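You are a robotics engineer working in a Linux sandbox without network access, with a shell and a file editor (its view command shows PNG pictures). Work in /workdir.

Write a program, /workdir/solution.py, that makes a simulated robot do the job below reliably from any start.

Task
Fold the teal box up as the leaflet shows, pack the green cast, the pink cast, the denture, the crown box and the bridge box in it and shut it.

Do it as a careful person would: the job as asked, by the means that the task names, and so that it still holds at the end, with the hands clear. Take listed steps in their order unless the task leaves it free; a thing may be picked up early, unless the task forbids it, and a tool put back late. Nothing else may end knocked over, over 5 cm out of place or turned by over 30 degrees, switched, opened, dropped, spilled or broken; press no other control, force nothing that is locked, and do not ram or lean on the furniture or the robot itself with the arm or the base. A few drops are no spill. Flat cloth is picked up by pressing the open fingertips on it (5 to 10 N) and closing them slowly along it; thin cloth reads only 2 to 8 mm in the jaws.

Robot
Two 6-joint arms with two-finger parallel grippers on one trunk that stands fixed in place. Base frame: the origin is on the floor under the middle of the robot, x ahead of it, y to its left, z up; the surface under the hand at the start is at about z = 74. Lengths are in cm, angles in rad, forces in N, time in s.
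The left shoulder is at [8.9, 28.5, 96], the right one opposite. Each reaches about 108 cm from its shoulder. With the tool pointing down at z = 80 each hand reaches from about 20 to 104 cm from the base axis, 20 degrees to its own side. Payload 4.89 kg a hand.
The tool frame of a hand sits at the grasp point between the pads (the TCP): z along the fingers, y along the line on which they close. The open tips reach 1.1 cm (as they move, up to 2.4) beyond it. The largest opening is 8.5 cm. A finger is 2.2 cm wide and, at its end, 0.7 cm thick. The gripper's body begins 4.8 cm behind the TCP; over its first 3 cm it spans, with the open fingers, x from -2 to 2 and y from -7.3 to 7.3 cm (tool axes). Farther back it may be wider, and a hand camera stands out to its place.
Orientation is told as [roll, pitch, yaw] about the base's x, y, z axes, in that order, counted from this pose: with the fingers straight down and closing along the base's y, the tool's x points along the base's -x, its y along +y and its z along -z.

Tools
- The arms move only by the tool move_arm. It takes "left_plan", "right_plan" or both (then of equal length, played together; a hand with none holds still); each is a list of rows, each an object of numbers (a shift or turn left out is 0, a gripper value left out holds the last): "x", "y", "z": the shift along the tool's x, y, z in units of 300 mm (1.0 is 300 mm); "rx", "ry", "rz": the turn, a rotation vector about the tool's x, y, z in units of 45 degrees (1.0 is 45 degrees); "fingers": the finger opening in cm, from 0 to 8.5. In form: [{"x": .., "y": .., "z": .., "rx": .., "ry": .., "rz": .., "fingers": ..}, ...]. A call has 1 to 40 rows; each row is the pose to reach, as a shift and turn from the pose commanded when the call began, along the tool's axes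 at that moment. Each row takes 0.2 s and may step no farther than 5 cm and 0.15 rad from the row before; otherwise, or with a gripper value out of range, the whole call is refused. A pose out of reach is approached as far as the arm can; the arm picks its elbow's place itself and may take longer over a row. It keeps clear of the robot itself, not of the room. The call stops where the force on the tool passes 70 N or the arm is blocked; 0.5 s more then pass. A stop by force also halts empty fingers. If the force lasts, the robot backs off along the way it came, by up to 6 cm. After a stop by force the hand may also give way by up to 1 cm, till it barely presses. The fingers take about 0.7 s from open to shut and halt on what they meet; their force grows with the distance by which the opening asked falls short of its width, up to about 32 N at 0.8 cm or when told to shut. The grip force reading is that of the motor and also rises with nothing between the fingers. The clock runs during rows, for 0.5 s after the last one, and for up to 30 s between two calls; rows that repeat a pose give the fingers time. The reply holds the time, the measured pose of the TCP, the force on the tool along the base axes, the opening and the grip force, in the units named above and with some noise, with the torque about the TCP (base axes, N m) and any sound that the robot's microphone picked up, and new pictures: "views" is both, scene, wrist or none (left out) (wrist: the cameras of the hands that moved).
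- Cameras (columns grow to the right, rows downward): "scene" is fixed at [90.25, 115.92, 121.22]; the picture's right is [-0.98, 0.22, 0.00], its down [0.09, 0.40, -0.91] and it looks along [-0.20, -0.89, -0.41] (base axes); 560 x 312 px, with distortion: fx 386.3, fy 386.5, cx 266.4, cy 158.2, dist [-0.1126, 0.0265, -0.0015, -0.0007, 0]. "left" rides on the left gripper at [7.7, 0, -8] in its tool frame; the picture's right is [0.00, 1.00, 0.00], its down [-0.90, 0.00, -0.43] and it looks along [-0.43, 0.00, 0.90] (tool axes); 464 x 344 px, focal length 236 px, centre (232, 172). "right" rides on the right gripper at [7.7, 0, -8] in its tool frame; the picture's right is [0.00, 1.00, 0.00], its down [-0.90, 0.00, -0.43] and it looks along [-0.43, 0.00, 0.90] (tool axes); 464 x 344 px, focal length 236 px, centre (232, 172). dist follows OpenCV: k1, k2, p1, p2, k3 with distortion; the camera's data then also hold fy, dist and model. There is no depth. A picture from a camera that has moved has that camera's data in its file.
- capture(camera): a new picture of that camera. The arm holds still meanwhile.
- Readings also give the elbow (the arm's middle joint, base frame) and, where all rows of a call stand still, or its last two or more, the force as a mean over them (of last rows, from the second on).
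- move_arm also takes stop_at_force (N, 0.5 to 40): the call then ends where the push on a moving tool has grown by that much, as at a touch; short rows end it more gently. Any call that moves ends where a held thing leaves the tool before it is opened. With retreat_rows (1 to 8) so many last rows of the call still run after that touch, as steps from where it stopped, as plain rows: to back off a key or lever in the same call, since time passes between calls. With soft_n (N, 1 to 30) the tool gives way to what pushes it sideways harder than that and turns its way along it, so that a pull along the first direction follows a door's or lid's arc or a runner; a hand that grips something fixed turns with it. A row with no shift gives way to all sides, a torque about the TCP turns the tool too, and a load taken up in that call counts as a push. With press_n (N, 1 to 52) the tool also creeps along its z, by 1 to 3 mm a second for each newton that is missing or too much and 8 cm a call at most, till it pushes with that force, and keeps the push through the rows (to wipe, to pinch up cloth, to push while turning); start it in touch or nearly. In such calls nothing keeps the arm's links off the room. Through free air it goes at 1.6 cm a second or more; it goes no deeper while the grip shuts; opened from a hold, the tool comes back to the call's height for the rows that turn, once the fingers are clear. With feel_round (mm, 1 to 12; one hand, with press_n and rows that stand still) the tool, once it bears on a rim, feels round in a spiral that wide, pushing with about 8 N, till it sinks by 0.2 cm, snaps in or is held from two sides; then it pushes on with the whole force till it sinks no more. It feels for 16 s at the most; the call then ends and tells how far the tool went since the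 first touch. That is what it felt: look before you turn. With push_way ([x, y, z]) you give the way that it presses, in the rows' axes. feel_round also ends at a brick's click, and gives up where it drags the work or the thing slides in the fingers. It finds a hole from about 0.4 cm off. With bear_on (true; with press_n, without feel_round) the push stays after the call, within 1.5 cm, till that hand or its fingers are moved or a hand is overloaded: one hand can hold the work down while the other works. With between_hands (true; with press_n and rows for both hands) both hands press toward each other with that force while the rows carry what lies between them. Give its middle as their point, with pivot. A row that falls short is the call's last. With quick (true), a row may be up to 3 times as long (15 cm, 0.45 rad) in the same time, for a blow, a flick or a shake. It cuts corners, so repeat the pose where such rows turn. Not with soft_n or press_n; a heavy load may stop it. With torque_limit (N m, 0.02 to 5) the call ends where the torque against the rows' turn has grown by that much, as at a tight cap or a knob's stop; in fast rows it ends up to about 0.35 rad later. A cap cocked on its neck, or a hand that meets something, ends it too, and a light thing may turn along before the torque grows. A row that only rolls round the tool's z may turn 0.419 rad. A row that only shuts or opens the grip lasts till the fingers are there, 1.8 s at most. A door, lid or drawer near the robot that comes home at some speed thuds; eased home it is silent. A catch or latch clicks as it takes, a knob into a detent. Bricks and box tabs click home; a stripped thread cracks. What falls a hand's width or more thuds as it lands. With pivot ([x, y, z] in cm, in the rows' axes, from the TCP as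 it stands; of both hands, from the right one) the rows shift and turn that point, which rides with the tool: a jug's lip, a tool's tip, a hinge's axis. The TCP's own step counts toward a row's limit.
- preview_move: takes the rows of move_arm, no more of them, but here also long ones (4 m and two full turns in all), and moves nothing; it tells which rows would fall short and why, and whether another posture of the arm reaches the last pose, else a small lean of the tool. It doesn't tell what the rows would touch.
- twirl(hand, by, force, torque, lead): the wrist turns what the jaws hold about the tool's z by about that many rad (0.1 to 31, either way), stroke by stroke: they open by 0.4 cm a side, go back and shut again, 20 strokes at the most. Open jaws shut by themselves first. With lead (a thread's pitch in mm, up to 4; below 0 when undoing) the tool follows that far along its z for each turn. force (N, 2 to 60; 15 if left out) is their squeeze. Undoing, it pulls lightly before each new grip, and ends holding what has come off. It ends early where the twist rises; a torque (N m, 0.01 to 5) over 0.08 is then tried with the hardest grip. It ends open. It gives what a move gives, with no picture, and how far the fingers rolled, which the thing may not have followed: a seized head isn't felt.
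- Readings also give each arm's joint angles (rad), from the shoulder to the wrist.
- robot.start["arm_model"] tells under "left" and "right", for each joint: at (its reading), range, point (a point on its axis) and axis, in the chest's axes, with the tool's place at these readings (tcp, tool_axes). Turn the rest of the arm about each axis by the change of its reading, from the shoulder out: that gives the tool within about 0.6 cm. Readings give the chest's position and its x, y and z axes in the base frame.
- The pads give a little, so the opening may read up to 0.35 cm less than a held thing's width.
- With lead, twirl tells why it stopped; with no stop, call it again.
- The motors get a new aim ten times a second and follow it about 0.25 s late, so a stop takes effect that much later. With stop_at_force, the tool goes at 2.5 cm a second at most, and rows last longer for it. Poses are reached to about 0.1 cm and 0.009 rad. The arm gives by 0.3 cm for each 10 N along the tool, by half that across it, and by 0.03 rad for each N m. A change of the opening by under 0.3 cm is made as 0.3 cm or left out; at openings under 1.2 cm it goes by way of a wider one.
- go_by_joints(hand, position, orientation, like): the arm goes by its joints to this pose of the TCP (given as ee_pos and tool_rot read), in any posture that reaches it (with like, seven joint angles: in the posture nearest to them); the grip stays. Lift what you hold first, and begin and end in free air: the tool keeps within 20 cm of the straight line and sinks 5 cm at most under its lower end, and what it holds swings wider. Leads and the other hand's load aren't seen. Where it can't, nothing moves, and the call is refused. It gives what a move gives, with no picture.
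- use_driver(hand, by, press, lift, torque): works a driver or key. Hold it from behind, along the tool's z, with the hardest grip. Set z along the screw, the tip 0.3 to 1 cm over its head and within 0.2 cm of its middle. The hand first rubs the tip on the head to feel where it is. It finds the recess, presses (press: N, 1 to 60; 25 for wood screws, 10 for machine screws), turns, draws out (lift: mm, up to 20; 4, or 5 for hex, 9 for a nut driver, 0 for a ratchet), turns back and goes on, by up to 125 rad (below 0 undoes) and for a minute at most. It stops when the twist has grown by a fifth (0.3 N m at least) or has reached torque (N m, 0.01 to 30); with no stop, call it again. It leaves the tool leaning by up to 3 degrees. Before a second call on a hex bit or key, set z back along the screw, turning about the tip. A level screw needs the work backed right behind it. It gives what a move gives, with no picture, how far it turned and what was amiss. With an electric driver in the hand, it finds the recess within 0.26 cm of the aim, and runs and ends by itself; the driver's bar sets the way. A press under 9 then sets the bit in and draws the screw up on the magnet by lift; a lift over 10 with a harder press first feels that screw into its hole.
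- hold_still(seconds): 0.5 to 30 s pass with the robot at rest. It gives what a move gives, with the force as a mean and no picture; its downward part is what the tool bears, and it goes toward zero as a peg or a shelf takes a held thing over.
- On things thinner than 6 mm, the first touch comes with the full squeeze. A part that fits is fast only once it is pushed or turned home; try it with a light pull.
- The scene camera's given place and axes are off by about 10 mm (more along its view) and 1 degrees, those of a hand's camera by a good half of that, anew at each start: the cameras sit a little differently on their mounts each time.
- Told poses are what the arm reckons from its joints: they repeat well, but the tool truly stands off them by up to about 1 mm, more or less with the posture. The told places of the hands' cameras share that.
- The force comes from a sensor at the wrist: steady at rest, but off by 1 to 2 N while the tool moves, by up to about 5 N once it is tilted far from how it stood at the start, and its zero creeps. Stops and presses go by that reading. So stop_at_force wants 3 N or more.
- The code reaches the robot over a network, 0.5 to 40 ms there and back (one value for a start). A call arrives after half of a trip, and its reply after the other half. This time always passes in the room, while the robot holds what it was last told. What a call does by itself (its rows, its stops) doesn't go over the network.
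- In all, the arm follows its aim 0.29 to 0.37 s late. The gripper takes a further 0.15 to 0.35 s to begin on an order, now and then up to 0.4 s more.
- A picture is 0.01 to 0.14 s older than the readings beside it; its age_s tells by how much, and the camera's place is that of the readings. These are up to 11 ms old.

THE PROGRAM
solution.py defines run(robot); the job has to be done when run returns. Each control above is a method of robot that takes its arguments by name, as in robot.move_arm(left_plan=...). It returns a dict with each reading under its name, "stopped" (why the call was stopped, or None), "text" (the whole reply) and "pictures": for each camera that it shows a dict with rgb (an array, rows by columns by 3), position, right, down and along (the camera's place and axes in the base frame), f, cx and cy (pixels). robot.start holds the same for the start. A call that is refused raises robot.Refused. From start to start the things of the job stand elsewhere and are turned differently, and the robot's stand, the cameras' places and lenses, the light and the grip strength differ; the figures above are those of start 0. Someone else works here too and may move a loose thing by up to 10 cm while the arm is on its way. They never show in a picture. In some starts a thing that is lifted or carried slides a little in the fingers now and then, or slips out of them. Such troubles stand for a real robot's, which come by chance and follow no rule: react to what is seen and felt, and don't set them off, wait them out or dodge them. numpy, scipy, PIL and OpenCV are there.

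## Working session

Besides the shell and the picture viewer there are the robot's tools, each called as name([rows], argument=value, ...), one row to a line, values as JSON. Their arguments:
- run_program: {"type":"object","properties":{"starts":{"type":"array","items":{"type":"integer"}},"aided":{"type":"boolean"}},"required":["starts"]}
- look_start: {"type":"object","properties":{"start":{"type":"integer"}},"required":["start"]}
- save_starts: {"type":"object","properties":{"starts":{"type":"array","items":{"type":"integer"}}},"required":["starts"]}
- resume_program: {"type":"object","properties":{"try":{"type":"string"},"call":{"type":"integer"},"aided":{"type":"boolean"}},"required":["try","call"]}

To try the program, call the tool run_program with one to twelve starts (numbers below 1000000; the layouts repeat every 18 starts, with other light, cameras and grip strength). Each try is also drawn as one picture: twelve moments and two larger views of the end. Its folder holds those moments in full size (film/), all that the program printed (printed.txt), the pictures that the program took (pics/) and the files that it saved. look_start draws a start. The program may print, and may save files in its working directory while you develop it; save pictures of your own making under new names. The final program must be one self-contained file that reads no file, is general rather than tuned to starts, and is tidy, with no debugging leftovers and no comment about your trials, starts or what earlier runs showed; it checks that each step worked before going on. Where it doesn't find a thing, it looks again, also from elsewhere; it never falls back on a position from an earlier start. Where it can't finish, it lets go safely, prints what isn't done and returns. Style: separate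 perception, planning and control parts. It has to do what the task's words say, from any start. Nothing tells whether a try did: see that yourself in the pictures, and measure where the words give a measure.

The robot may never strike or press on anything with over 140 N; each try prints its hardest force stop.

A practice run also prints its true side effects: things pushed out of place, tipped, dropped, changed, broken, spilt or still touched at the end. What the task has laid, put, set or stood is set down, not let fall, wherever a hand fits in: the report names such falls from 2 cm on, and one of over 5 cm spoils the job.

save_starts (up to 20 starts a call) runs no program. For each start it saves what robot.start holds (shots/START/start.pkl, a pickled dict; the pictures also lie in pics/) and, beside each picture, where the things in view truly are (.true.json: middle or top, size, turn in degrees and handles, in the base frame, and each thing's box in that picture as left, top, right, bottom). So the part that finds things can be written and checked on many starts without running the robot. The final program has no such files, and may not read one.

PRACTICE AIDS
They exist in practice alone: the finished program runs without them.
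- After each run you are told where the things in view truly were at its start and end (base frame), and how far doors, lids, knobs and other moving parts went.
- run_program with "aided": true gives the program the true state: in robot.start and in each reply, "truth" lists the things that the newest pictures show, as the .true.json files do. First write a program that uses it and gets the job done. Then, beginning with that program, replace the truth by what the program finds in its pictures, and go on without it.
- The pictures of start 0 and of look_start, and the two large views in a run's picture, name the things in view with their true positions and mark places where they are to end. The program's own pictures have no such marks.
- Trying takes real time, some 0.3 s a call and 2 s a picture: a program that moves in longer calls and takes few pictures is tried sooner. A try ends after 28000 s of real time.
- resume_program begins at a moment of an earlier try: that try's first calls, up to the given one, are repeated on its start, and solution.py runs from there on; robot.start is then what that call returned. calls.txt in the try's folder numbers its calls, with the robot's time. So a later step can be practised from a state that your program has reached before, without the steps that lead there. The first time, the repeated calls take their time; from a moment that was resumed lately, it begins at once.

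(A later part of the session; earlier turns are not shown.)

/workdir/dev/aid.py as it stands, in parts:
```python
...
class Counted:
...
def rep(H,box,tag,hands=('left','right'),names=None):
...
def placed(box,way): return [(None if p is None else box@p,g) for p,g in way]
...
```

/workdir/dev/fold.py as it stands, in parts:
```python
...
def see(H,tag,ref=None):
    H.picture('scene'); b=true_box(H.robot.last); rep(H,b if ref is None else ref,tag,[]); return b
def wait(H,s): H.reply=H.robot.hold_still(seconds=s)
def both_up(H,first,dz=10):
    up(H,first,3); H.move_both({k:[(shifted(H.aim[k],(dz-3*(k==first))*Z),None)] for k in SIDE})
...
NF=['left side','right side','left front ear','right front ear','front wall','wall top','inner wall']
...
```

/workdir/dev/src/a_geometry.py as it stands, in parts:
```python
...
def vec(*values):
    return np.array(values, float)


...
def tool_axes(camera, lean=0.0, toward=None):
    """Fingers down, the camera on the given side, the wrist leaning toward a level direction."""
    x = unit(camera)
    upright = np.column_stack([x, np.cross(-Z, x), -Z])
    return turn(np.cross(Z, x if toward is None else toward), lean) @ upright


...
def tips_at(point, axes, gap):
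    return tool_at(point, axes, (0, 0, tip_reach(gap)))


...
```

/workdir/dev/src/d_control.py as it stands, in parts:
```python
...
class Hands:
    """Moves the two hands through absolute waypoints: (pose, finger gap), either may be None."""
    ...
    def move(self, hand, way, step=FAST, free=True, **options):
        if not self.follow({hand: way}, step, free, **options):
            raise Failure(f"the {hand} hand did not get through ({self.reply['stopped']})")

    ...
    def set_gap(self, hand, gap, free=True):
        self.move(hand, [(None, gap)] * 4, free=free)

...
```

```bash
cd /workdir && ls dev dev/src && wc -l dev/src/*.py dev/*.py && cat dev/src/a_geometry.py
```

```text
dev:
aid.py
build.py
chk1.py
e1.py
e2.py
e3.py
e4.py
e5.py
e6.py
e7.py
fold.py
kin.py
lib0.py
mg.py
rect.py
src
t1.py
t2.py
t3.py
t4.py
t5.py
t6.py
tabs.py

dev/src:
a_geometry.py
c_planning.py
d_control.py
  202 dev/src/a_geometry.py
  158 dev/src/c_planning.py
  121 dev/src/d_control.py
   44 dev/aid.py
    7 dev/build.py
    6 dev/chk1.py
   18 dev/e1.py
   33 dev/e2.py
   43 dev/e3.py
   32 dev/e4.py
   27 dev/e5.py
   34 dev/e6.py
   30 dev/e7.py
   68 dev/fold.py
   74 dev/kin.py
   84 dev/lib0.py
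   17 dev/mg.py
   27 dev/rect.py
   20 dev/t1.py
   14 dev/t2.py
   13 dev/t3.py
   12 dev/t4.py
    7 dev/t5.py
    5 dev/t6.py
   19 dev/tabs.py
 1115 total
"""Fold a mailer box from its flat blank, pack five dental things in it and shut it.

Lengths are in cm, forces in N and angles in degrees unless a name says otherwise.
Poses are 4 x 4 matrices.  The box frame lies on the table under the middle of the box's floor,
with x toward its right side, y toward its lid and z up.
"""
import re
from dataclasses import dataclass, field

import cv2
import numpy as np
from scipy.optimize import least_squares
from scipy.spatial.transform import Rotation

# ======================================================================================
# Geometry
# ======================================================================================

X, Y, Z = np.eye(3)
SIDE = {"left": -1, "right": 1}
OTHER = {"left": "right", "right": "left"}


class Failure(Exception):
    """A step did not work and could not be put right."""


def vec(*values):
    return np.array(values, float)


def unit(v):
    return np.asarray(v, float) / np.linalg.norm(v)


def sin(degrees):
    return np.sin(np.radians(degrees))


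def cos(degrees):
    return np.cos(np.radians(degrees))


def wrap(degrees, period=360.0):
    return (degrees + period / 2) % period - period / 2


def heading(degrees):
    return vec(cos(degrees), sin(degrees), 0)


def bearing(v):
    return np.degrees(np.arctan2(v[1], v[0]))


def turn(axis, degrees):
    return Rotation.from_rotvec(unit(axis) * np.radians(degrees)).as_matrix()


def pose(position=(0, 0, 0), rotation=None):
    matrix = np.eye(4)
    matrix[:3, 3] = position
    if rotation is not None:
        matrix[:3, :3] = rotation
    return matrix


def flat_pose(x, y, z, yaw):
    return pose((x, y, z), turn(Z, yaw))


def yaw_of(matrix):
    return bearing(matrix[:3, 0])


def inverse(matrix):
    return pose(-matrix[:3, :3].T @ matrix[:3, 3], matrix[:3, :3].T)


def apply(matrix, points):
    return np.asarray(points, float) @ matrix[:3, :3].T + matrix[:3, 3]


def shifted(matrix, shift):
    return pose(matrix[:3, 3] + shift, matrix[:3, :3])


def turn_about(point, axis, degrees):
    rotation = turn(axis, degrees)
    return pose(np.asarray(point, float) - rotation @ point, rotation)


def turn_between(a, b):
    """The rotation vector (rad, outer axes) that takes pose a's axes to pose b's."""
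    return Rotation.from_matrix(b[:3, :3] @ a[:3, :3].T).as_rotvec()


def blend(a, b, share):
    rotation = Rotation.from_rotvec(turn_between(a, b) * share).as_matrix() @ a[:3, :3]
    return pose(a[:3, 3] + (b[:3, 3] - a[:3, 3]) * share, rotation)


def steps(first, last, size):
    """Values from first to last, both included, at most size apart."""
    return np.linspace(first, last, int(np.ceil(abs(last - first) / size - 1e-9)) + 1)


# ---- The gripper ----

WIDE_OPEN = 8.5
FINGER_HALF_WIDTH = 1.1
PAD_THICKNESS = 0.7


def tip_reach(gap):
    """How far the fingertips reach beyond the TCP; they swing forward as they close."""
    return np.sqrt(5.75 ** 2 - (gap / 2 - 0.55) ** 2) - 3.3


def tool_axes(camera, lean=0.0, toward=None):
    """Fingers down, the camera on the given side, the wrist leaning toward a level direction."""
    x = unit(camera)
    upright = np.column_stack([x, np.cross(-Z, x), -Z])
    return turn(np.cross(Z, x if toward is None else toward), lean) @ upright


def tool_at(point, axes, local):
    """The tool pose that puts a point given in the tool frame at a place."""
    return pose(np.asarray(point, float) - axes @ np.asarray(local, float), axes)


def tips_at(point, axes, gap):
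    return tool_at(point, axes, (0, 0, tip_reach(gap)))


def tips_against(point, normal, axes, gap):
    """The tool pose in which the fingertips just touch a plane, their middle facing the point."""
    corners = np.array([(x * FINGER_HALF_WIDTH, y * (gap / 2 + back), -rise)
                        for x in (-1, 1) for y in (-1, 1)
                        for back, rise in ((PAD_THICKNESS, 0.0), (1.2, 0.7))])
    stand_off = np.max(-(corners @ axes.T) @ normal)
    return tips_at(np.asarray(point, float) + stand_off * normal, axes, gap)


# ---- The box ----

CARD = 0.3
SPRING_BACK = 16.5


@dataclass(frozen=True)
class Panel:
    """A piece of the blank: its outline and its crease, as they lie in the flat blank."""
    parent: str
    crease: tuple
    outward: tuple
    outline: tuple


def make_panels():
    def both_halves(half):
        return tuple(half) + tuple((-x, y) for x, y in reversed(half))

    panels = {
        "floor": Panel("", (0, 0), (0, 0), both_halves([(9.65, -8.15), (9.65, 8.15)])),
        "front wall": Panel("floor", (0, -8.15), (0, -1),
                            both_halves([(9.75, -13.7), (9.75, -8.15)])),
        "wall top": Panel("front wall", (0, -13.7), (0, -1),
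                          both_halves([(9.3, -14.35), (9.3, -13.7)])),
        "inner wall": Panel("wall top", (0, -14.35), (0, -1), both_halves(
            [(3.6, -19.5), (3.9, -19.8), (6.8, -19.8), (7.1, -19.5), (9.0, -19.5), (9.3, -14.35)])),
        "back wall": Panel("floor", (0, 8.15), (0, 1), both_halves([(9.55, 8.15), (9.55, 13.65)])),
        "lid": Panel("back wall", (0, 13.65), (0, 1), both_halves([(9.2, 13.65), (9.2, 28.85)])),
        "flap": Panel("lid", (0, 28.85), (0, 1), both_halves([(8.65, 28.85), (7.45, 33.4)])),
    }
    for name, s in SIDE.items():
        def mirrored(points):
            return tuple((s * x, y) for x, y in points)

        panels[f"{name} side"] = Panel("floor", (s * 9.65, 0), (s, 0), mirrored(
            [(9.65, -8.0), (15.05, -8.0), (15.05, 8.0), (9.65, 8.0)]))
        for end, e in (("front", -1), ("back", 1)):
            panels[f"{name} {end} ear"] = Panel(f"{name} side", (s * 12.4, e * 7.85), (0, e), mirrored(
                [(9.95, e * 7.85), (14.85, e * 7.85), (14.85, e * 11.8), (13.85, e * 13.75),
                 (9.95, e * 13.75)]))
        panels[f"{name} wing"] = Panel("lid", (s * 9.2, 21.3), (s, 0), mirrored(
            [(9.2, 14.25), (9.9, 14.4), (10.9, 15.05), (11.9, 16.15), (12.8, 17.7), (13.65, 19.5),
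             (13.65, 26.5), (9.2, 28.25)]))
    return panels


PANELS = make_panels()


def panel_pose(name, angles):
    """Where a panel's points of the flat blank go when the creases stand at these angles."""
    panel = PANELS[name]
    if not panel.parent:
        return np.eye(4)
    fold = turn_about(vec(*panel.crease, CARD / 2), np.cross(vec(*panel.outward, 0), Z),
                      angles.get(name, 0.0))
    return panel_pose(panel.parent, angles) @ fold
```

```bash
cd /workdir && cat dev/src/c_planning.py dev/src/d_control.py
```

```text
# ======================================================================================
# Planning: ways of the hands, as lists of (tool pose in the box frame, finger gap)
# ======================================================================================

@dataclass(frozen=True)
class Edge:
    """A free edge of the flat blank at which a panel is picked up."""
    middle: tuple
    outward: tuple
    gap: float
    lift: float


def edge_pose(edge, first, second, lean=0.0):
    """Both fingertips beside an edge, each given as (way in past the edge, height)."""
    outward = vec(*edge.outward, 0)
    along = np.cross(-Z, outward)
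    half = edge.gap / 2 + PAD_THICKNESS / 2
    a, b = (vec(*edge.middle, height) - inward * outward + s * half * along
            for s, (inward, height) in ((1, first), (-1, second)))
    y = unit(a - b)
    z = tool_axes(outward, lean)[:, 2]
    z = unit(z - y * (z @ y))
    axes = np.column_stack([np.cross(y, z), y, z])
    return tool_at((a + b) / 2, axes, (-FINGER_HALF_WIDTH, 0, tip_reach(edge.gap))), edge.gap


def carry_panel(name, edge, angles, lean, overlap):
    """The fingers' sides bear a panel's edge; once it is steep, their tips push its outer face."""
    placed = panel_pose(name, angles)
    outward = vec(*edge.outward, 0)
    axes = tool_axes(outward, lean)
    corner = apply(placed, vec(*edge.middle, 0))
    down_the_face, normal = placed[:3, :3] @ -outward, placed[:3, :3] @ -Z
    if axes[:, 2] @ normal > 0 and normal[2] < 0:
        tip = corner + overlap * axes[:, 2]
    else:
        tip = corner + overlap * down_the_face
    return tool_at(tip, axes, (-FINGER_HALF_WIDTH, 0, tip_reach(edge.gap))), edge.gap


def side_edge(hand):
    return Edge((SIDE[hand] * 15.05, 0.0), (SIDE[hand], 0), WIDE_OPEN, 0.6)


FRONT_EDGE = Edge((0.0, -19.5), (0, -1), 5.0, 0.9)
WING_EDGE = Edge((-13.65, 23.0), (-1, 0), 4.6, 0.9)
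SCOOP_LEAN = 30.0


def plan_hold(hand, x, y, lean=0.0, toward=None, gap=WIDE_OPEN):
    """The fingertips on the box's floor."""
    axes = tool_axes(SIDE[hand] * X, lean, toward)
    return tips_against(vec(x, y, CARD), Z, axes, gap), gap


def plan_scoop(edge, bite):
    """One fingertip lifts the edge a little by friction; the other one gets under it."""
    clear = bite - 0.5
    return [edge_pose(edge, (bite + 0.02, edge.lift / 2), (clear, 0.0)),
            edge_pose(edge, (bite + 0.05, edge.lift), (clear, 0.0)),
            edge_pose(edge, (bite + 0.05, edge.lift), (clear, 0.0)),
            edge_pose(edge, (bite + 0.05, edge.lift), (bite + 0.05, 0.0)),
            edge_pose(edge, (bite + 0.05, edge.lift), (bite + 0.05, 0.0)),
            edge_pose(edge, (clear, edge.lift), (bite + 0.05, 0.0)),
            edge_pose(edge, (clear, 0.6), (bite + 0.15, 0.6), SCOOP_LEAN / 2),
            edge_pose(edge, (bite, 1.15), (bite + 0.35, 1.15), SCOOP_LEAN)]


def push_panel(name, angles, point, axes, gap):
    """The fingertips against the outer face of a panel, at a point given in the flat blank."""
    placed = panel_pose(name, angles)
    return tips_against(apply(placed, vec(*point, 0)), placed[:3, :3] @ -Z, axes, gap), gap


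def plan_side(hand, first, last):
    name, edge, s = f"{hand} side", side_edge(hand), SIDE[hand]
    way = []
    for angle in steps(first, last, 8):
        if angle < 100:
            overlap = np.interp(angle, (20, 50, 100), (0.7, 1.1, 0.8))
            way.append(carry_panel(name, edge, {name: angle}, SCOOP_LEAN, overlap))
        else:
            axes = tool_axes(s * X, np.interp(angle, (100, 150), (SCOOP_LEAN, 5)))
            way.append(push_panel(name, {name: angle}, (s * 13.9, 0), axes, edge.gap))
    return way


def plan_ear(hand, end, first, last, side_angle):
    """The shut fingers push an ear round its upright crease."""
    s, e = SIDE[hand], -1 if end == "front" else 1
    name = f"{hand} {end} ear"
    axes = tool_axes(s * X, 10, unit(vec(s, e, 0)))
    way = []
    for angle in steps(first, last, 10):
        side = side_angle + np.interp(angle, (-5, 10, 70, 130), (0, 0, 0, -2))
        way.append(push_panel(name, {f"{hand} side": side, name: angle}, (s * 11.7, e * 11.7), axes, 0.0))
    return way


def front_angles(total):
    """How the three creases of the front share a turn of the inner wall that is pushed at its end.

    While the inner wall presses the ears down, the front wall is drawn out a little, so that
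    the sides can come upright behind it.
    """
    marks = (0, 35, 102, 117, 150, 172, 190, 210, 240, 255, 270)
    wall = np.interp(total, marks, (0, 15, 90, 90, 90, 89, 89, 90, 90, 90, 90))
    top = np.interp(total, marks, (0, 10, 6, 14, 46, 69, 86, 96, 96, 94, 90))
    return {"front wall": wall, "wall top": top, "inner wall": total - wall - top}


def plan_front(first, last):
    """The fingers raise the front wall by the inner wall's edge and roll the inner wall over."""
    way, gap = [], FRONT_EDGE.gap
    for total in steps(first, last, 6):
        angles = front_angles(total)
        axes = tool_axes(-Y, np.interp(total, (105, 140, 200, 265), (SCOOP_LEAN, 40, 0, -14)))
        if total < 100:
            overlap = np.interp(total, (20, 60, 100), (1.0, 1.6, 1.0))
            way.append(carry_panel("inner wall", FRONT_EDGE, angles, SCOOP_LEAN, overlap))
        elif total < 140:
            way.append(push_panel("inner wall", angles, (0, -18.05), axes, gap))
        else:
            reach = np.interp(total, (190, 238, 270), (16.95, 18.4, 18.2))
            point = apply(panel_pose("inner wall", angles), vec(0, -reach, 0))
            way.append((tool_at(point, axes, (FINGER_HALF_WIDTH, 0, tip_reach(gap))), gap))
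    return way


def plan_roll(first, last):
    """One finger rolls the inner wall over while the other one backs the front wall."""
    way = []
    for total in steps(first, last, 5):
        placed = panel_pose("inner wall", front_angles(total))
        reach = np.interp(total, (100, 150, 185, 215, 245), (18.5, 17.9, 17.6, 18.1, 18.9))
        point, normal = apply(placed, vec(0, -reach, 0)), placed[:3, :3] @ -Z
        axes = tool_axes(X, np.interp(total, (120, 180), (SCOOP_LEAN, 0)), -Y)
        inward = -axes[:, 1]
        corners = [-0.35 * inward, 0.35 * inward, 0.95 * inward - 0.65 * axes[:, 2]]
        tip = point + normal * max(-corner @ normal for corner in corners) - 0.35 * inward
        gap = 5.0 if total < 205 else tip[1] + np.interp(total, (205, 235), (9.4, 8.4))
        way.append((tool_at(tip, axes, (0, -gap / 2, tip_reach(gap))), gap))
    return way


def plan_slide(start, goal):
    """Poses of the blank while pressing fingers slide it.

    The fingers can turn it only while it glides, so a short way is drawn out by small circles.
    """
    straight = np.linalg.norm((goal - start)[:2, 3])
    needed = 50 * np.linalg.norm(turn_between(start, goal))
    circles = int(np.ceil(needed / 15)) if needed > straight else 0
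    shares = np.linspace(0, 1, max(12 * circles, int(straight / 1.5) + 1) + 1)[1:]
    radius = min(2.5, needed / 6) * np.minimum(1, np.minimum(shares, 1 - shares) * 3 * circles)
    return [shifted(blend(start, goal, share), r * heading(360 * circles * share))
            for share, r in zip(shares, radius)]
# ======================================================================================
# Control
# ======================================================================================

TOOL_DOWN = np.diag([-1.0, 1.0, -1.0])
FAST, SLOW, GENTLE = 4.5, 1.5, 0.6
MOST_ROWS = 40


class Hands:
    """Moves the two hands through absolute waypoints: (pose, finger gap), either may be None."""

    def __init__(self, robot):
        self.robot = robot
        self.reply = robot.start
        self.aim = {hand: self.where(hand) for hand in SIDE}
        self.gap = {hand: min(self.opening(hand), WIDE_OPEN) for hand in SIDE}

    def where(self, hand):
        rotation = Rotation.from_euler("xyz", self.reply[f"{hand}_tool_rot"]).as_matrix()
        return pose(self.reply[f"{hand}_ee_pos"], rotation @ TOOL_DOWN)

    def force(self, hand):
        return np.array(self.reply[f"{hand}_force"], float)

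    def opening(self, hand):
        return float(self.reply[f"{hand}_finger_gap"])

    def joints(self, hand):
        return np.array(self.reply[f"{hand}_joint angles"], float)

    def _sample(self, ways, step):
        """Cuts the hands' ways into rows that reach their n-th waypoints together."""
        rows = {hand: [] for hand in ways}
        now = {hand: (self.aim[hand], self.gap[hand]) for hand in ways}
        turn_step = min(0.14, 0.14 * step)
        for index in range(max(len(way) for way in ways.values())):
            goals, count = {}, 1
            for hand, way in ways.items():
                goal, gap = way[min(index, len(way) - 1)]
                goal = now[hand][0] if goal is None else goal
                goals[hand] = (goal, now[hand][1] if gap is None else gap)
                count = max(count, np.linalg.norm((goal - now[hand][0])[:3, 3]) / step,
                            np.linalg.norm(turn_between(now[hand][0], goal)) / turn_step)
            count = int(np.ceil(count - 1e-6))
            for hand, (goal, gap) in goals.items():
                rows[hand] += [(blend(now[hand][0], goal, k / count), gap) for k in range(1, count + 1)]
            now = goals
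        return rows

    def _plan(self, hand, rows):
        plan = []
        for goal, gap in rows:
            change = inverse(self.aim[hand]) @ goal
            values = [*change[:3, 3] / 30, *turn_between(np.eye(4), change) / (np.pi / 4), gap]
            plan.append(dict(zip(("x", "y", "z", "rx", "ry", "rz", "fingers"), map(float, values))))
        return plan

    def _call(self, rows, **options):
        plans = {f"{hand}_plan": self._plan(hand, part) for hand, part in rows.items()}
        self.reply = self.robot.move_arm(**plans, **options)
        for hand, part in rows.items():
            self.aim[hand], self.gap[hand] = part[-1]

    def _settle(self, hand, free):
        """Keeps the record of the commanded pose true; tells whether the hand arrived."""
        actual = self.where(hand)
        off = np.linalg.norm((actual - self.aim[hand])[:3, 3])
        askew = np.linalg.norm(turn_between(actual, self.aim[hand]))
        arrived = off < 1.2 and askew < 0.08 and not self.reply["stopped"]
        if not arrived:
            self.aim[hand] = actual
        elif free:
            self.aim[hand] = blend(self.aim[hand], actual, 1.0 if off > 0.15 or askew > 0.012 else 0.3)
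        return arrived

    def follow(self, ways, step=FAST, free=True, carrying=False, **options):
        """Runs the ways of one or both hands; tells whether they got to their ends."""
        rows = self._sample(ways, step)
        while all(rows.values()):
            self._call({hand: part[:MOST_ROWS] for hand, part in rows.items()}, **options)
            parted = re.search(r"row (\d+).*left the tool", self.reply["stopped"] or "")
            last = all(len(part) <= MOST_ROWS for part in rows.values())
            arrived = all([self._settle(hand, free and last) for hand in rows])
            if parted and not carrying:
                done = int(parted.group(1)) - 1
                rows = self._sample({hand: part[done:] for hand, part in rows.items()}, step)
            elif arrived:
                rows = {hand: part[MOST_ROWS:] for hand, part in rows.items()}
            else:
                return False
        return True

    def move(self, hand, way, step=FAST, free=True, **options):
        if not self.follow({hand: way}, step, free, **options):
            raise Failure(f"the {hand} hand did not get through ({self.reply['stopped']})")

    def move_both(self, ways, step=FAST):
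        if not self.follow(ways, step):
            raise Failure(f"the hands did not get through ({self.reply['stopped']})")

    def set_gap(self, hand, gap, free=True):
        self.move(hand, [(None, gap)] * 4, free=free)

    def press(self, hand, newtons, way=((None, None),) * 5, step=SLOW, **options):
        """Presses straight down with a set force while the hand follows a way."""
        rows = self._sample({hand: list(way)}, step)[hand]
        for first in range(0, len(rows), MOST_ROWS):
            part = rows[first:first + MOST_ROWS]
            sunk = self.aim[hand][2, 3] - part[0][0][2, 3] if first else 0.0
            part = [(shifted(goal, sunk * Z), gap) for goal, gap in part]
            down = self.aim[hand][:3, :3].T @ -Z
            self._call({hand: part}, press_n=newtons, push_way=[float(v) for v in down], **options)
            if self.reply["stopped"]:
                self.aim[hand] = self.where(hand)
                raise Failure(f"the {hand} hand could not press ({self.reply['stopped']})")
            self.aim[hand] = shifted(self.aim[hand], Z * (
                self.where(hand)[2, 3] - 0.03 * newtons - self.aim[hand][2, 3]))

    def picture(self, camera):
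        return self.robot.capture(camera=camera)["pictures"][camera]
```

```bash
cd /workdir && cat dev/aid.py dev/fold.py dev/t6.py dev/t5.py dev/build.py; cat runs/024_start0/printed.txt | tail -40
```

```text
# ---- dev aids ----
import pickle
np.set_printoptions(suppress=True,linewidth=220,precision=2)
SH={'left side':'LS','right side':'RS','left front ear':'LFE','right front ear':'RFE','left back ear':'LBE','right back ear':'RBE','front wall':'FW','wall top':'WT','inner wall':'IW','back wall':'BW','lid':'LID','flap':'FLAP','left wing':'LW','right wing':'RW'}
def tname(n): return 'teal box '+{'flap':'lid flap','left wing':'left lid wing','right wing':'right lid wing'}.get(n,n)
def things(r):
    t=r.get('truth') or []
    if isinstance(t,dict): t=t.get('things',t)
    return {x['name']:x for x in t}
class Counted:
    def __init__(s,robot,n=0): s.r=robot; s.n=n; s.start=robot.start; s.Refused=robot.Refused; s.last=robot.start; s.ang={}
    def __getattr__(s,k):
        f=getattr(s.r,k)
        def g(**a):
            r=f(**a); s.n+=1
            if k!='preview_move':
                s.last=r; T=things(r)
                s.ang.update({n:T[tname(n)]['now'] for n in SH if tname(n) in T})
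                if r.get('sound'): print('   SOUND',s.n,r['sound'])
                if r.get('stopped'): print('   STOPPED',s.n,r['stopped'])
            return r
        return g
def true_box(r):
    T=things(r); b=T['teal box']; ang={n:T[tname(n)]['now'] for n in SH if tname(n) in T}
    P=[((0,0,.15),b['centre'])]
    for n in ang:
        p=PANELS[n]; q=p.parent; ok=True
        while q!='floor':
            ok&=q in ang; q=PANELS[q].parent
        if ok and 'wing' not in n: P.append((apply(panel_pose(p.parent,ang),vec(*p.crease,.15)),T[tname(n)]['pivot']))
    A=np.array([a for a,_ in P],float); B=np.array([a for _,a in P],float)
    s=least_squares(lambda v:np.r_[(apply(flat_pose(v[0],v[1],74,v[2]),A)-B)[:,:2].ravel(),.1*wrap(v[2]-b['yaw'])],[*b['centre'][:2],b['yaw']])
    return flat_pose(s.x[0],s.x[1],74,s.x[2])
def rep(H,box,tag,hands=('left','right'),names=None):
    r=H.robot.last; T=things(r); o=f"[{H.robot.n}] {tag} t={H.reply.get('time_s',0):.0f}"
    if 'teal box' in T:
        d=inverse(box)@true_box(r); o+=f" box {d[0,3]:.2f},{d[1,3]:.2f},{yaw_of(d):.1f} z{T['teal box']['centre'][2]} tl{T['teal box']['tilt']}"
    for h in hands:
        t=apply(inverse(box)@H.where(h),(0,0,tip_reach(min(8.5,H.opening(h)))))
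        o+=f" |{h[0]} {np.round(t,2)} F{np.round(box[:3,:3].T@H.force(h),1)} g{H.opening(h):.2f}"
    o+=' | '+' '.join(f"{SH[n]}={T[tname(n)]['now']:.0f}" for n in (names or SH) if tname(n) in T and (names or abs(T[tname(n)]['now'])>.6))
    print(o)
def placed(box,way): return [(None if p is None else box@p,g) for p,g in way]
def raised(w,dz): return (shifted(w[0],dz*Z),w[1])
def out_dir(box,edge): return box[:3,:3]@vec(*edge.outward,0)
def hold(H,box,hand,w,others=None,N=30):
    ways={hand:placed(box,[raised(w,10),raised(w,1),raised(w,.1)])}
    ways.update(others or {})
    H.move_both(ways); H.press(hand,N,bear_on=True)
def scoop(H,box,hand,edge,names):
    H.move(hand,placed(box,[edge_pose(edge,(-.5,0),(-1.,0))]*3),free=False); rest=H.force(hand); rep(H,box,'beside',[hand],names)
    bite=.2
    for k in range(5):
        H.move(hand,placed(box,[edge_pose(edge,(bite,0),(bite-.5,0))]*3),free=False)
        push=(H.force(hand)-rest)@out_dir(box,edge); rep(H,box,f'bite {bite:.2f} push {push:.1f}',[hand],names)
        if push>1.5: bite+=(6-push)/20; break
        bite+=.25
    W=placed(box,plan_scoop(edge,bite))
    H.move(hand,W[:3],free=False); rep(H,box,'A up',[hand],names)
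    H.move(hand,W[3:6],free=False); rep(H,box,'B in',[hand],names)
    H.move(hand,W[6:],free=False); rep(H,box,'lean',[hand],names)
def chunks(H,box,hand,W,n,tag,names,step=SLOW):
    for i in range(0,len(W),n):
        H.move(hand,placed(box,W[i:i+n]),step,free=False); rep(H,box,f'{tag}{i}',[hand],names)
def up(H,hand,dz=10): H.move(hand,[(shifted(H.aim[hand],dz*Z),None)])
def see(H,tag,ref=None):
    H.picture('scene'); b=true_box(H.robot.last); rep(H,b if ref is None else ref,tag,[]); return b
def wait(H,s): H.reply=H.robot.hold_still(seconds=s)
def both_up(H,first,dz=10):
    up(H,first,3); H.move_both({k:[(shifted(H.aim[k],(dz-3*(k==first))*Z),None)] for k in SIDE})
def do_side(H,box,h):
    o=OTHER[h]; e=side_edge(h); N=[h+' side',h+' front ear']
    w=edge_pose(e,(-.6,0),(-1.1,0))
    H.move(h,placed(box,[raised(w,12)]))
    hold(H,box,o,plan_hold(o,SIDE[o]*4,0,12),{h:placed(box,[raised(w,12),raised(w,1)])})
    scoop(H,box,h,e,N)
    H.move(h,placed(box,plan_side(h,20,160)),free=False); wait(H,6); rep(H,box,'top',[h],N)
    H.move(h,placed(box,plan_side(h,152,72)),free=False); rep(H,box,'back',[h],N)
    both_up(H,h)
def do_ear(H,box,h,end,top=150,sa=90):
    o=OTHER[h]; N=[h+' side',f'{h} {end} ear']
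    W=plan_ear(h,end,-60,top,sa)
    H.move(h,placed(box,[raised(W[0],12)]))
    hold(H,box,o,plan_hold(o,SIDE[o]*4,2.5 if end=='front' else -2,10),{h:placed(box,[raised(W[0],12),W[0]])},15)
    chunks(H,box,h,W[1:],6,'ear',N); wait(H,5)
    H.move(h,placed(box,W[-2:11:-1]),free=False); rep(H,box,'back',[h],N)
    both_up(H,h)


NF=['left side','right side','left front ear','right front ear','front wall','wall top','inner wall']


def do_front(H,box):
    h,o='right','left'; e=FRONT_EDGE; N=NF
    w=edge_pose(e,(-.6,0),(-1.1,0))
    H.move(h,placed(box,[raised(w,14)]))
    hold(H,box,o,plan_hold(o,-3.5,5.5,25,unit([-1,1,0]),0),{h:placed(box,[raised(w,14),raised(w,1)])})
    scoop(H,box,h,e,N[-3:])
    H.move(h,placed(box,plan_front(16,99)),SLOW,free=False); wait(H,2); rep(H,box,'raised',[h],N)
    H.move(h,placed(box,plan_front(94,40)),SLOW,free=False); rep(H,box,'back',[h],N)
def do_roll(H,box,n=2):
    h='right'; N=NF
    W=plan_roll(40,250); A=steps(40,250,5)
    H.move(h,[(shifted(H.aim[h],box[:3,:3]@vec(0,-3,0)),None)]+placed(box,[(shifted(W[0][0],vec(0,-3,0)),5),W[0]]))
    H.move(h,placed(box,W[1:21]),SLOW,free=False); rep(H,box,'roll',[h],N)
    for i in range(21,len(W),n):
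        H.move(h,placed(box,W[i:i+n]),SLOW,free=False); rep(H,box,f'{A[i:i+n][-1]:.0f}',[h],N)
        if np.linalg.norm(H.force(h))>25: return
    for g in(2.4,1.9,1.4,0):
        H.move(h,placed(box,[(tips_at(vec(0,-8.35+max(g,.95)/2,1.3),tool_axes(X),g),g)]*3),free=False); rep(H,box,f'pinch {g} {H.reply["right_grasp_force"]}',[h],N)
    wait(H,3); rep(H,box,f'pinched',[h],N)
    H.set_gap(h,3,False); rep(H,box,'open',[h],N)
def run(robot):
    robot=Counted(robot,90); H=Hands(robot)
    box=see(H,'start')
    do_front(H,box); box=see(H,'raised',box); do_roll(H,box)
    both_up(H,'right'); see(H,'end',box)
def run(robot):
    robot=Counted(robot,37); H=Hands(robot)
    box=see(H,'start')
    for h in('right','left'): do_side(H,box,h); box=see(H,'after',box)
    for h in('left','right'): do_ear(H,box,h,'front'); box=see(H,'after',box)
    do_front(H,box)
    both_up(H,'right'); see(H,'end',box)
"""python3 dev/build.py [tail files...]: concatenates dev/src/*.py (+ tails) into solution.py"""
import sys,glob
parts=[open(f).read().rstrip('\n') for f in sorted(glob.glob('/workdir/dev/src/*.py'))+['/workdir/dev/'+t for t in sys.argv[1:]]]
s='\n\n\n'.join(parts)+'\n'
compile(s,'solution.py','exec')
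open('/workdir/solution.py','w').write(s)
print(len(s.splitlines()),'lines')
[91] start t=179 box 0.00,0.00,-0.0 z74.2 tl0 | LS=85 RS=84 LFE=84 RFE=84 LBE=-36
[95] beside t=187 box 0.02,0.04,0.0 z74.1 tl0 |r [ -0.13 -21.39  -0.  ] F[0.  0.  0.1] g4.97 | FW=0 WT=0 IW=0
[96] bite 0.20 push 5.9 t=188 box 0.01,0.05,0.1 z74.1 tl0 |r [ -0.17 -20.89   0.05] F[ 1.  -5.9  0.9] g4.97 | FW=0 WT=0 IW=-0
[97] A up t=190 box 0.02,0.11,0.1 z74.1 tl0 |r [ -0.17 -20.81   0.46] F[-0.2 -5.2  0. ] g4.97 | FW=3 WT=2 IW=1
[98] B in t=191 box 0.03,0.15,0.3 z74.1 tl0 |r [  0.08 -20.82   0.45] F[-0.3 -4.9 -0.1] g4.97 | FW=3 WT=2 IW=1
[99] lean t=192 box 0.04,0.18,0.2 z74.1 tl0 |r [  0.02 -20.12   0.63] F[ 1.2 -1.4  1. ] g4.97 | FW=6 WT=3 IW=3
[101] raised t=199 box 0.06,0.21,0.3 z74.1 tl0 |r [-0.05 -8.96  9.86] F[ 2.3 -1.4  1. ] g4.97 | LS=85 RS=84 LFE=89 RFE=89 FW=85 WT=7 IW=6
[102] back t=202 box 0.06,0.22,0.3 z74.1 tl0 |r [ -0.04 -18.26   4.03] F[2.  0.4 1.5] g4.97 | LS=85 RS=84 LFE=84 RFE=84 FW=44 WT=1 IW=1
[103] raised t=202 box 0.06,0.22,0.3 z74.1 tl0 | LS=85 RS=84 LFE=84 RFE=84 LBE=-36 FW=44 WT=1 IW=1
[105] roll t=210 box 0.01,0.01,-0.1 z74.1 tl0 |r [-0.04 -7.92  8.02] F[ 0.6 -1.8  4.8] g4.99 | LS=84 RS=84 LFE=92 RFE=92 FW=91 WT=30 IW=13
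[106] 150 t=211 box 0.02,0.01,-0.0 z74.1 tl0 |r [-0.05 -7.5   7.62] F[ 0.9 -1.3  5.2] g4.99 | LS=84 RS=84 LFE=93 RFE=94 FW=91 WT=41 IW=13
[107] 160 t=212 box 0.01,0.02,-0.1 z74.1 tl0 |r [-0.03 -7.27  7.19] F[0.3 0.2 5.5] g4.99 | LS=84 RS=84 LFE=95 RFE=95 FW=91 WT=50 IW=13
[108] 170 t=213 box 0.01,0.01,-0.0 z74.1 tl0 |r [-0.03 -7.17  6.71] F[1.2 0.9 5.3] g4.99 | LS=85 RS=85 LFE=96 RFE=96 FW=91 WT=61 IW=13
[109] 180 t=214 box 0.01,0.00,-0.1 z74.1 tl0 |r [-0.03 -7.16  6.22] F[0.7 0.  4.5] g4.99 | LS=86 RS=86 LFE=95 RFE=95 FW=89 WT=74 IW=13
[110] 190 t=215 box 0.00,0.01,-0.1 z74.1 tl0 |r [-0.05 -7.13  5.57] F[0.3 0.6 4.9] g4.99 | LS=88 RS=88 LFE=94 RFE=94 FW=88 WT=83 IW=13
[111] 200 t=216 box 0.01,0.01,-0.1 z74.1 tl0 |r [-0.03 -7.02  4.95] F[ 0.5 -0.   4.2] g4.99 | LS=90 RS=90 LFE=92 RFE=92 FW=90 WT=92 IW=11
[112] 210 t=218 box 0.01,0.02,-0.1 z74.1 tl0 |r [-0.06 -6.8   4.3 ] F[0.7 0.5 5.8] g4.76 | LS=90 RS=90 LFE=91 RFE=91 FW=90 WT=98 IW=15
[113] 220 t=219 box 0.01,0.02,-0.1 z74.1 tl0 |r [-0.03 -6.69  3.7 ] F[0.3 0.9 6.7] g4.37 | LS=90 RS=90 LFE=90 RFE=90 FW=90 WT=98 IW=26
[114] 230 t=221 box 0.01,0.02,-0.1 z74.1 tl0 |r [ 0.02 -6.69  2.88] F[-0.5  0.9  4. ] g3.77 | LS=90 RS=90 LFE=90 RFE=90 FW=90 WT=98 IW=38
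[115] 240 t=223 box 0.01,0.02,-0.1 z74.1 tl0 |r [-0.05 -6.81  2.25] F[0.4 2.1 4.6] g3.25 | LS=90 RS=90 LFE=90 RFE=90 FW=90 WT=98 IW=47
[116] 250 t=224 box 0.01,0.00,-0.1 z74.1 tl0 |r [-0.03 -7.02  1.7 ] F[0.3 2.2 3.4] g2.55 | LS=90 RS=90 LFE=90 RFE=90 FW=90 WT=98 IW=58
[117] pinch 2.4 1.4 t=226 box 0.01,0.00,-0.1 z74.1 tl0 |r [-0.03 -7.06  1.51] F[-0.2  2.6  3.8] g2.55 | LS=90 RS=90 LFE=90 RFE=90 FW=90 WT=98 IW=60
[118] pinch 1.9 12.8 t=227 box -0.00,0.00,-0.2 z74.1 tl0 |r [-0.03 -7.16  1.54] F[0.8 6.4 2.8] g2.37 | LS=90 RS=90 LFE=90 RFE=90 FW=89 WT=96 IW=64
[119] pinch 1.4 18.6 t=229 box 0.03,-0.02,-0.2 z74.1 tl0 |r [-0.05 -7.33  1.55] F[0.3 9.5 4.4] g2.08 | LS=90 RS=90 LFE=90 RFE=90 FW=89 WT=87 IW=77
[120] pinch 0 23.5 t=230 box 0.02,-0.03,-0.2 z74.1 tl0 |r [-0.06 -7.44  1.56] F[ 0.  11.6  3.5] g1.85 | LS=90 RS=90 LFE=90 RFE=90 FW=89 WT=81 IW=87
[121] pinched t=234 box 0.02,-0.08,-0.4 z74.1 tl0 |r [-0.06 -7.53  1.56] F[-0.2  9.6  4.6] g1.72 | LS=90 RS=90 LFE=90 RFE=90 FW=89 WT=78 IW=92
[122] open t=236 box 0.02,-0.07,-0.3 z74.1 tl0 |r [ 0.   -7.49  1.67] F[0.3 2.1 0.1] g2.99 | LS=90 RS=90 LFE=90 RFE=90 FW=88 WT=74 IW=86
[125] end t=238 box -0.04,0.37,-0.3 z74.2 tl0 | LS=90 RS=90 LFE=88 RFE=88 LBE=-36 FW=52 WT=58 IW=52
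```

```bash
cd /workdir && cat > dev/t7.py <<'EOF'
def run(robot):
    robot=Counted(robot,116); H=Hands(robot); h='right'; N=NF
    box=see(H,'start')
    H.gap[h]=2.6
    def P(g,y,z,x=0): return (tips_at(vec(x,y,z),tool_axes(X),max(g,1)),g)
    H.move(h,placed(box,[P(3.0,-6.85,1.7),P(3.0,-6.85,.65),P(3.0,-6.85,.65)]),free=False); rep(H,box,'low',[h],N)
    for g in(2.4,1.9,1.4,0):
        H.move(h,placed(box,[P(g,-8.35+max(g,.95)/2,.6)]*3),free=False); rep(H,box,f'pinch {g} {H.reply["right_grasp_force"]}',[h],N)
    for k in range(4):
        wait(H,2); rep(H,box,f'pinched {H.reply["right_grasp_force"]}',[h],N)
    print(H.reply['text'][:900]); print(H.reply.keys())
    H.set_gap(h,3,False); rep(H,box,'open',[h],N)
    both_up(H,'right'); see(H,'end',box)
EOF
python3 dev/build.py aid.py fold.py t7.py
```

```text
616 lines
```

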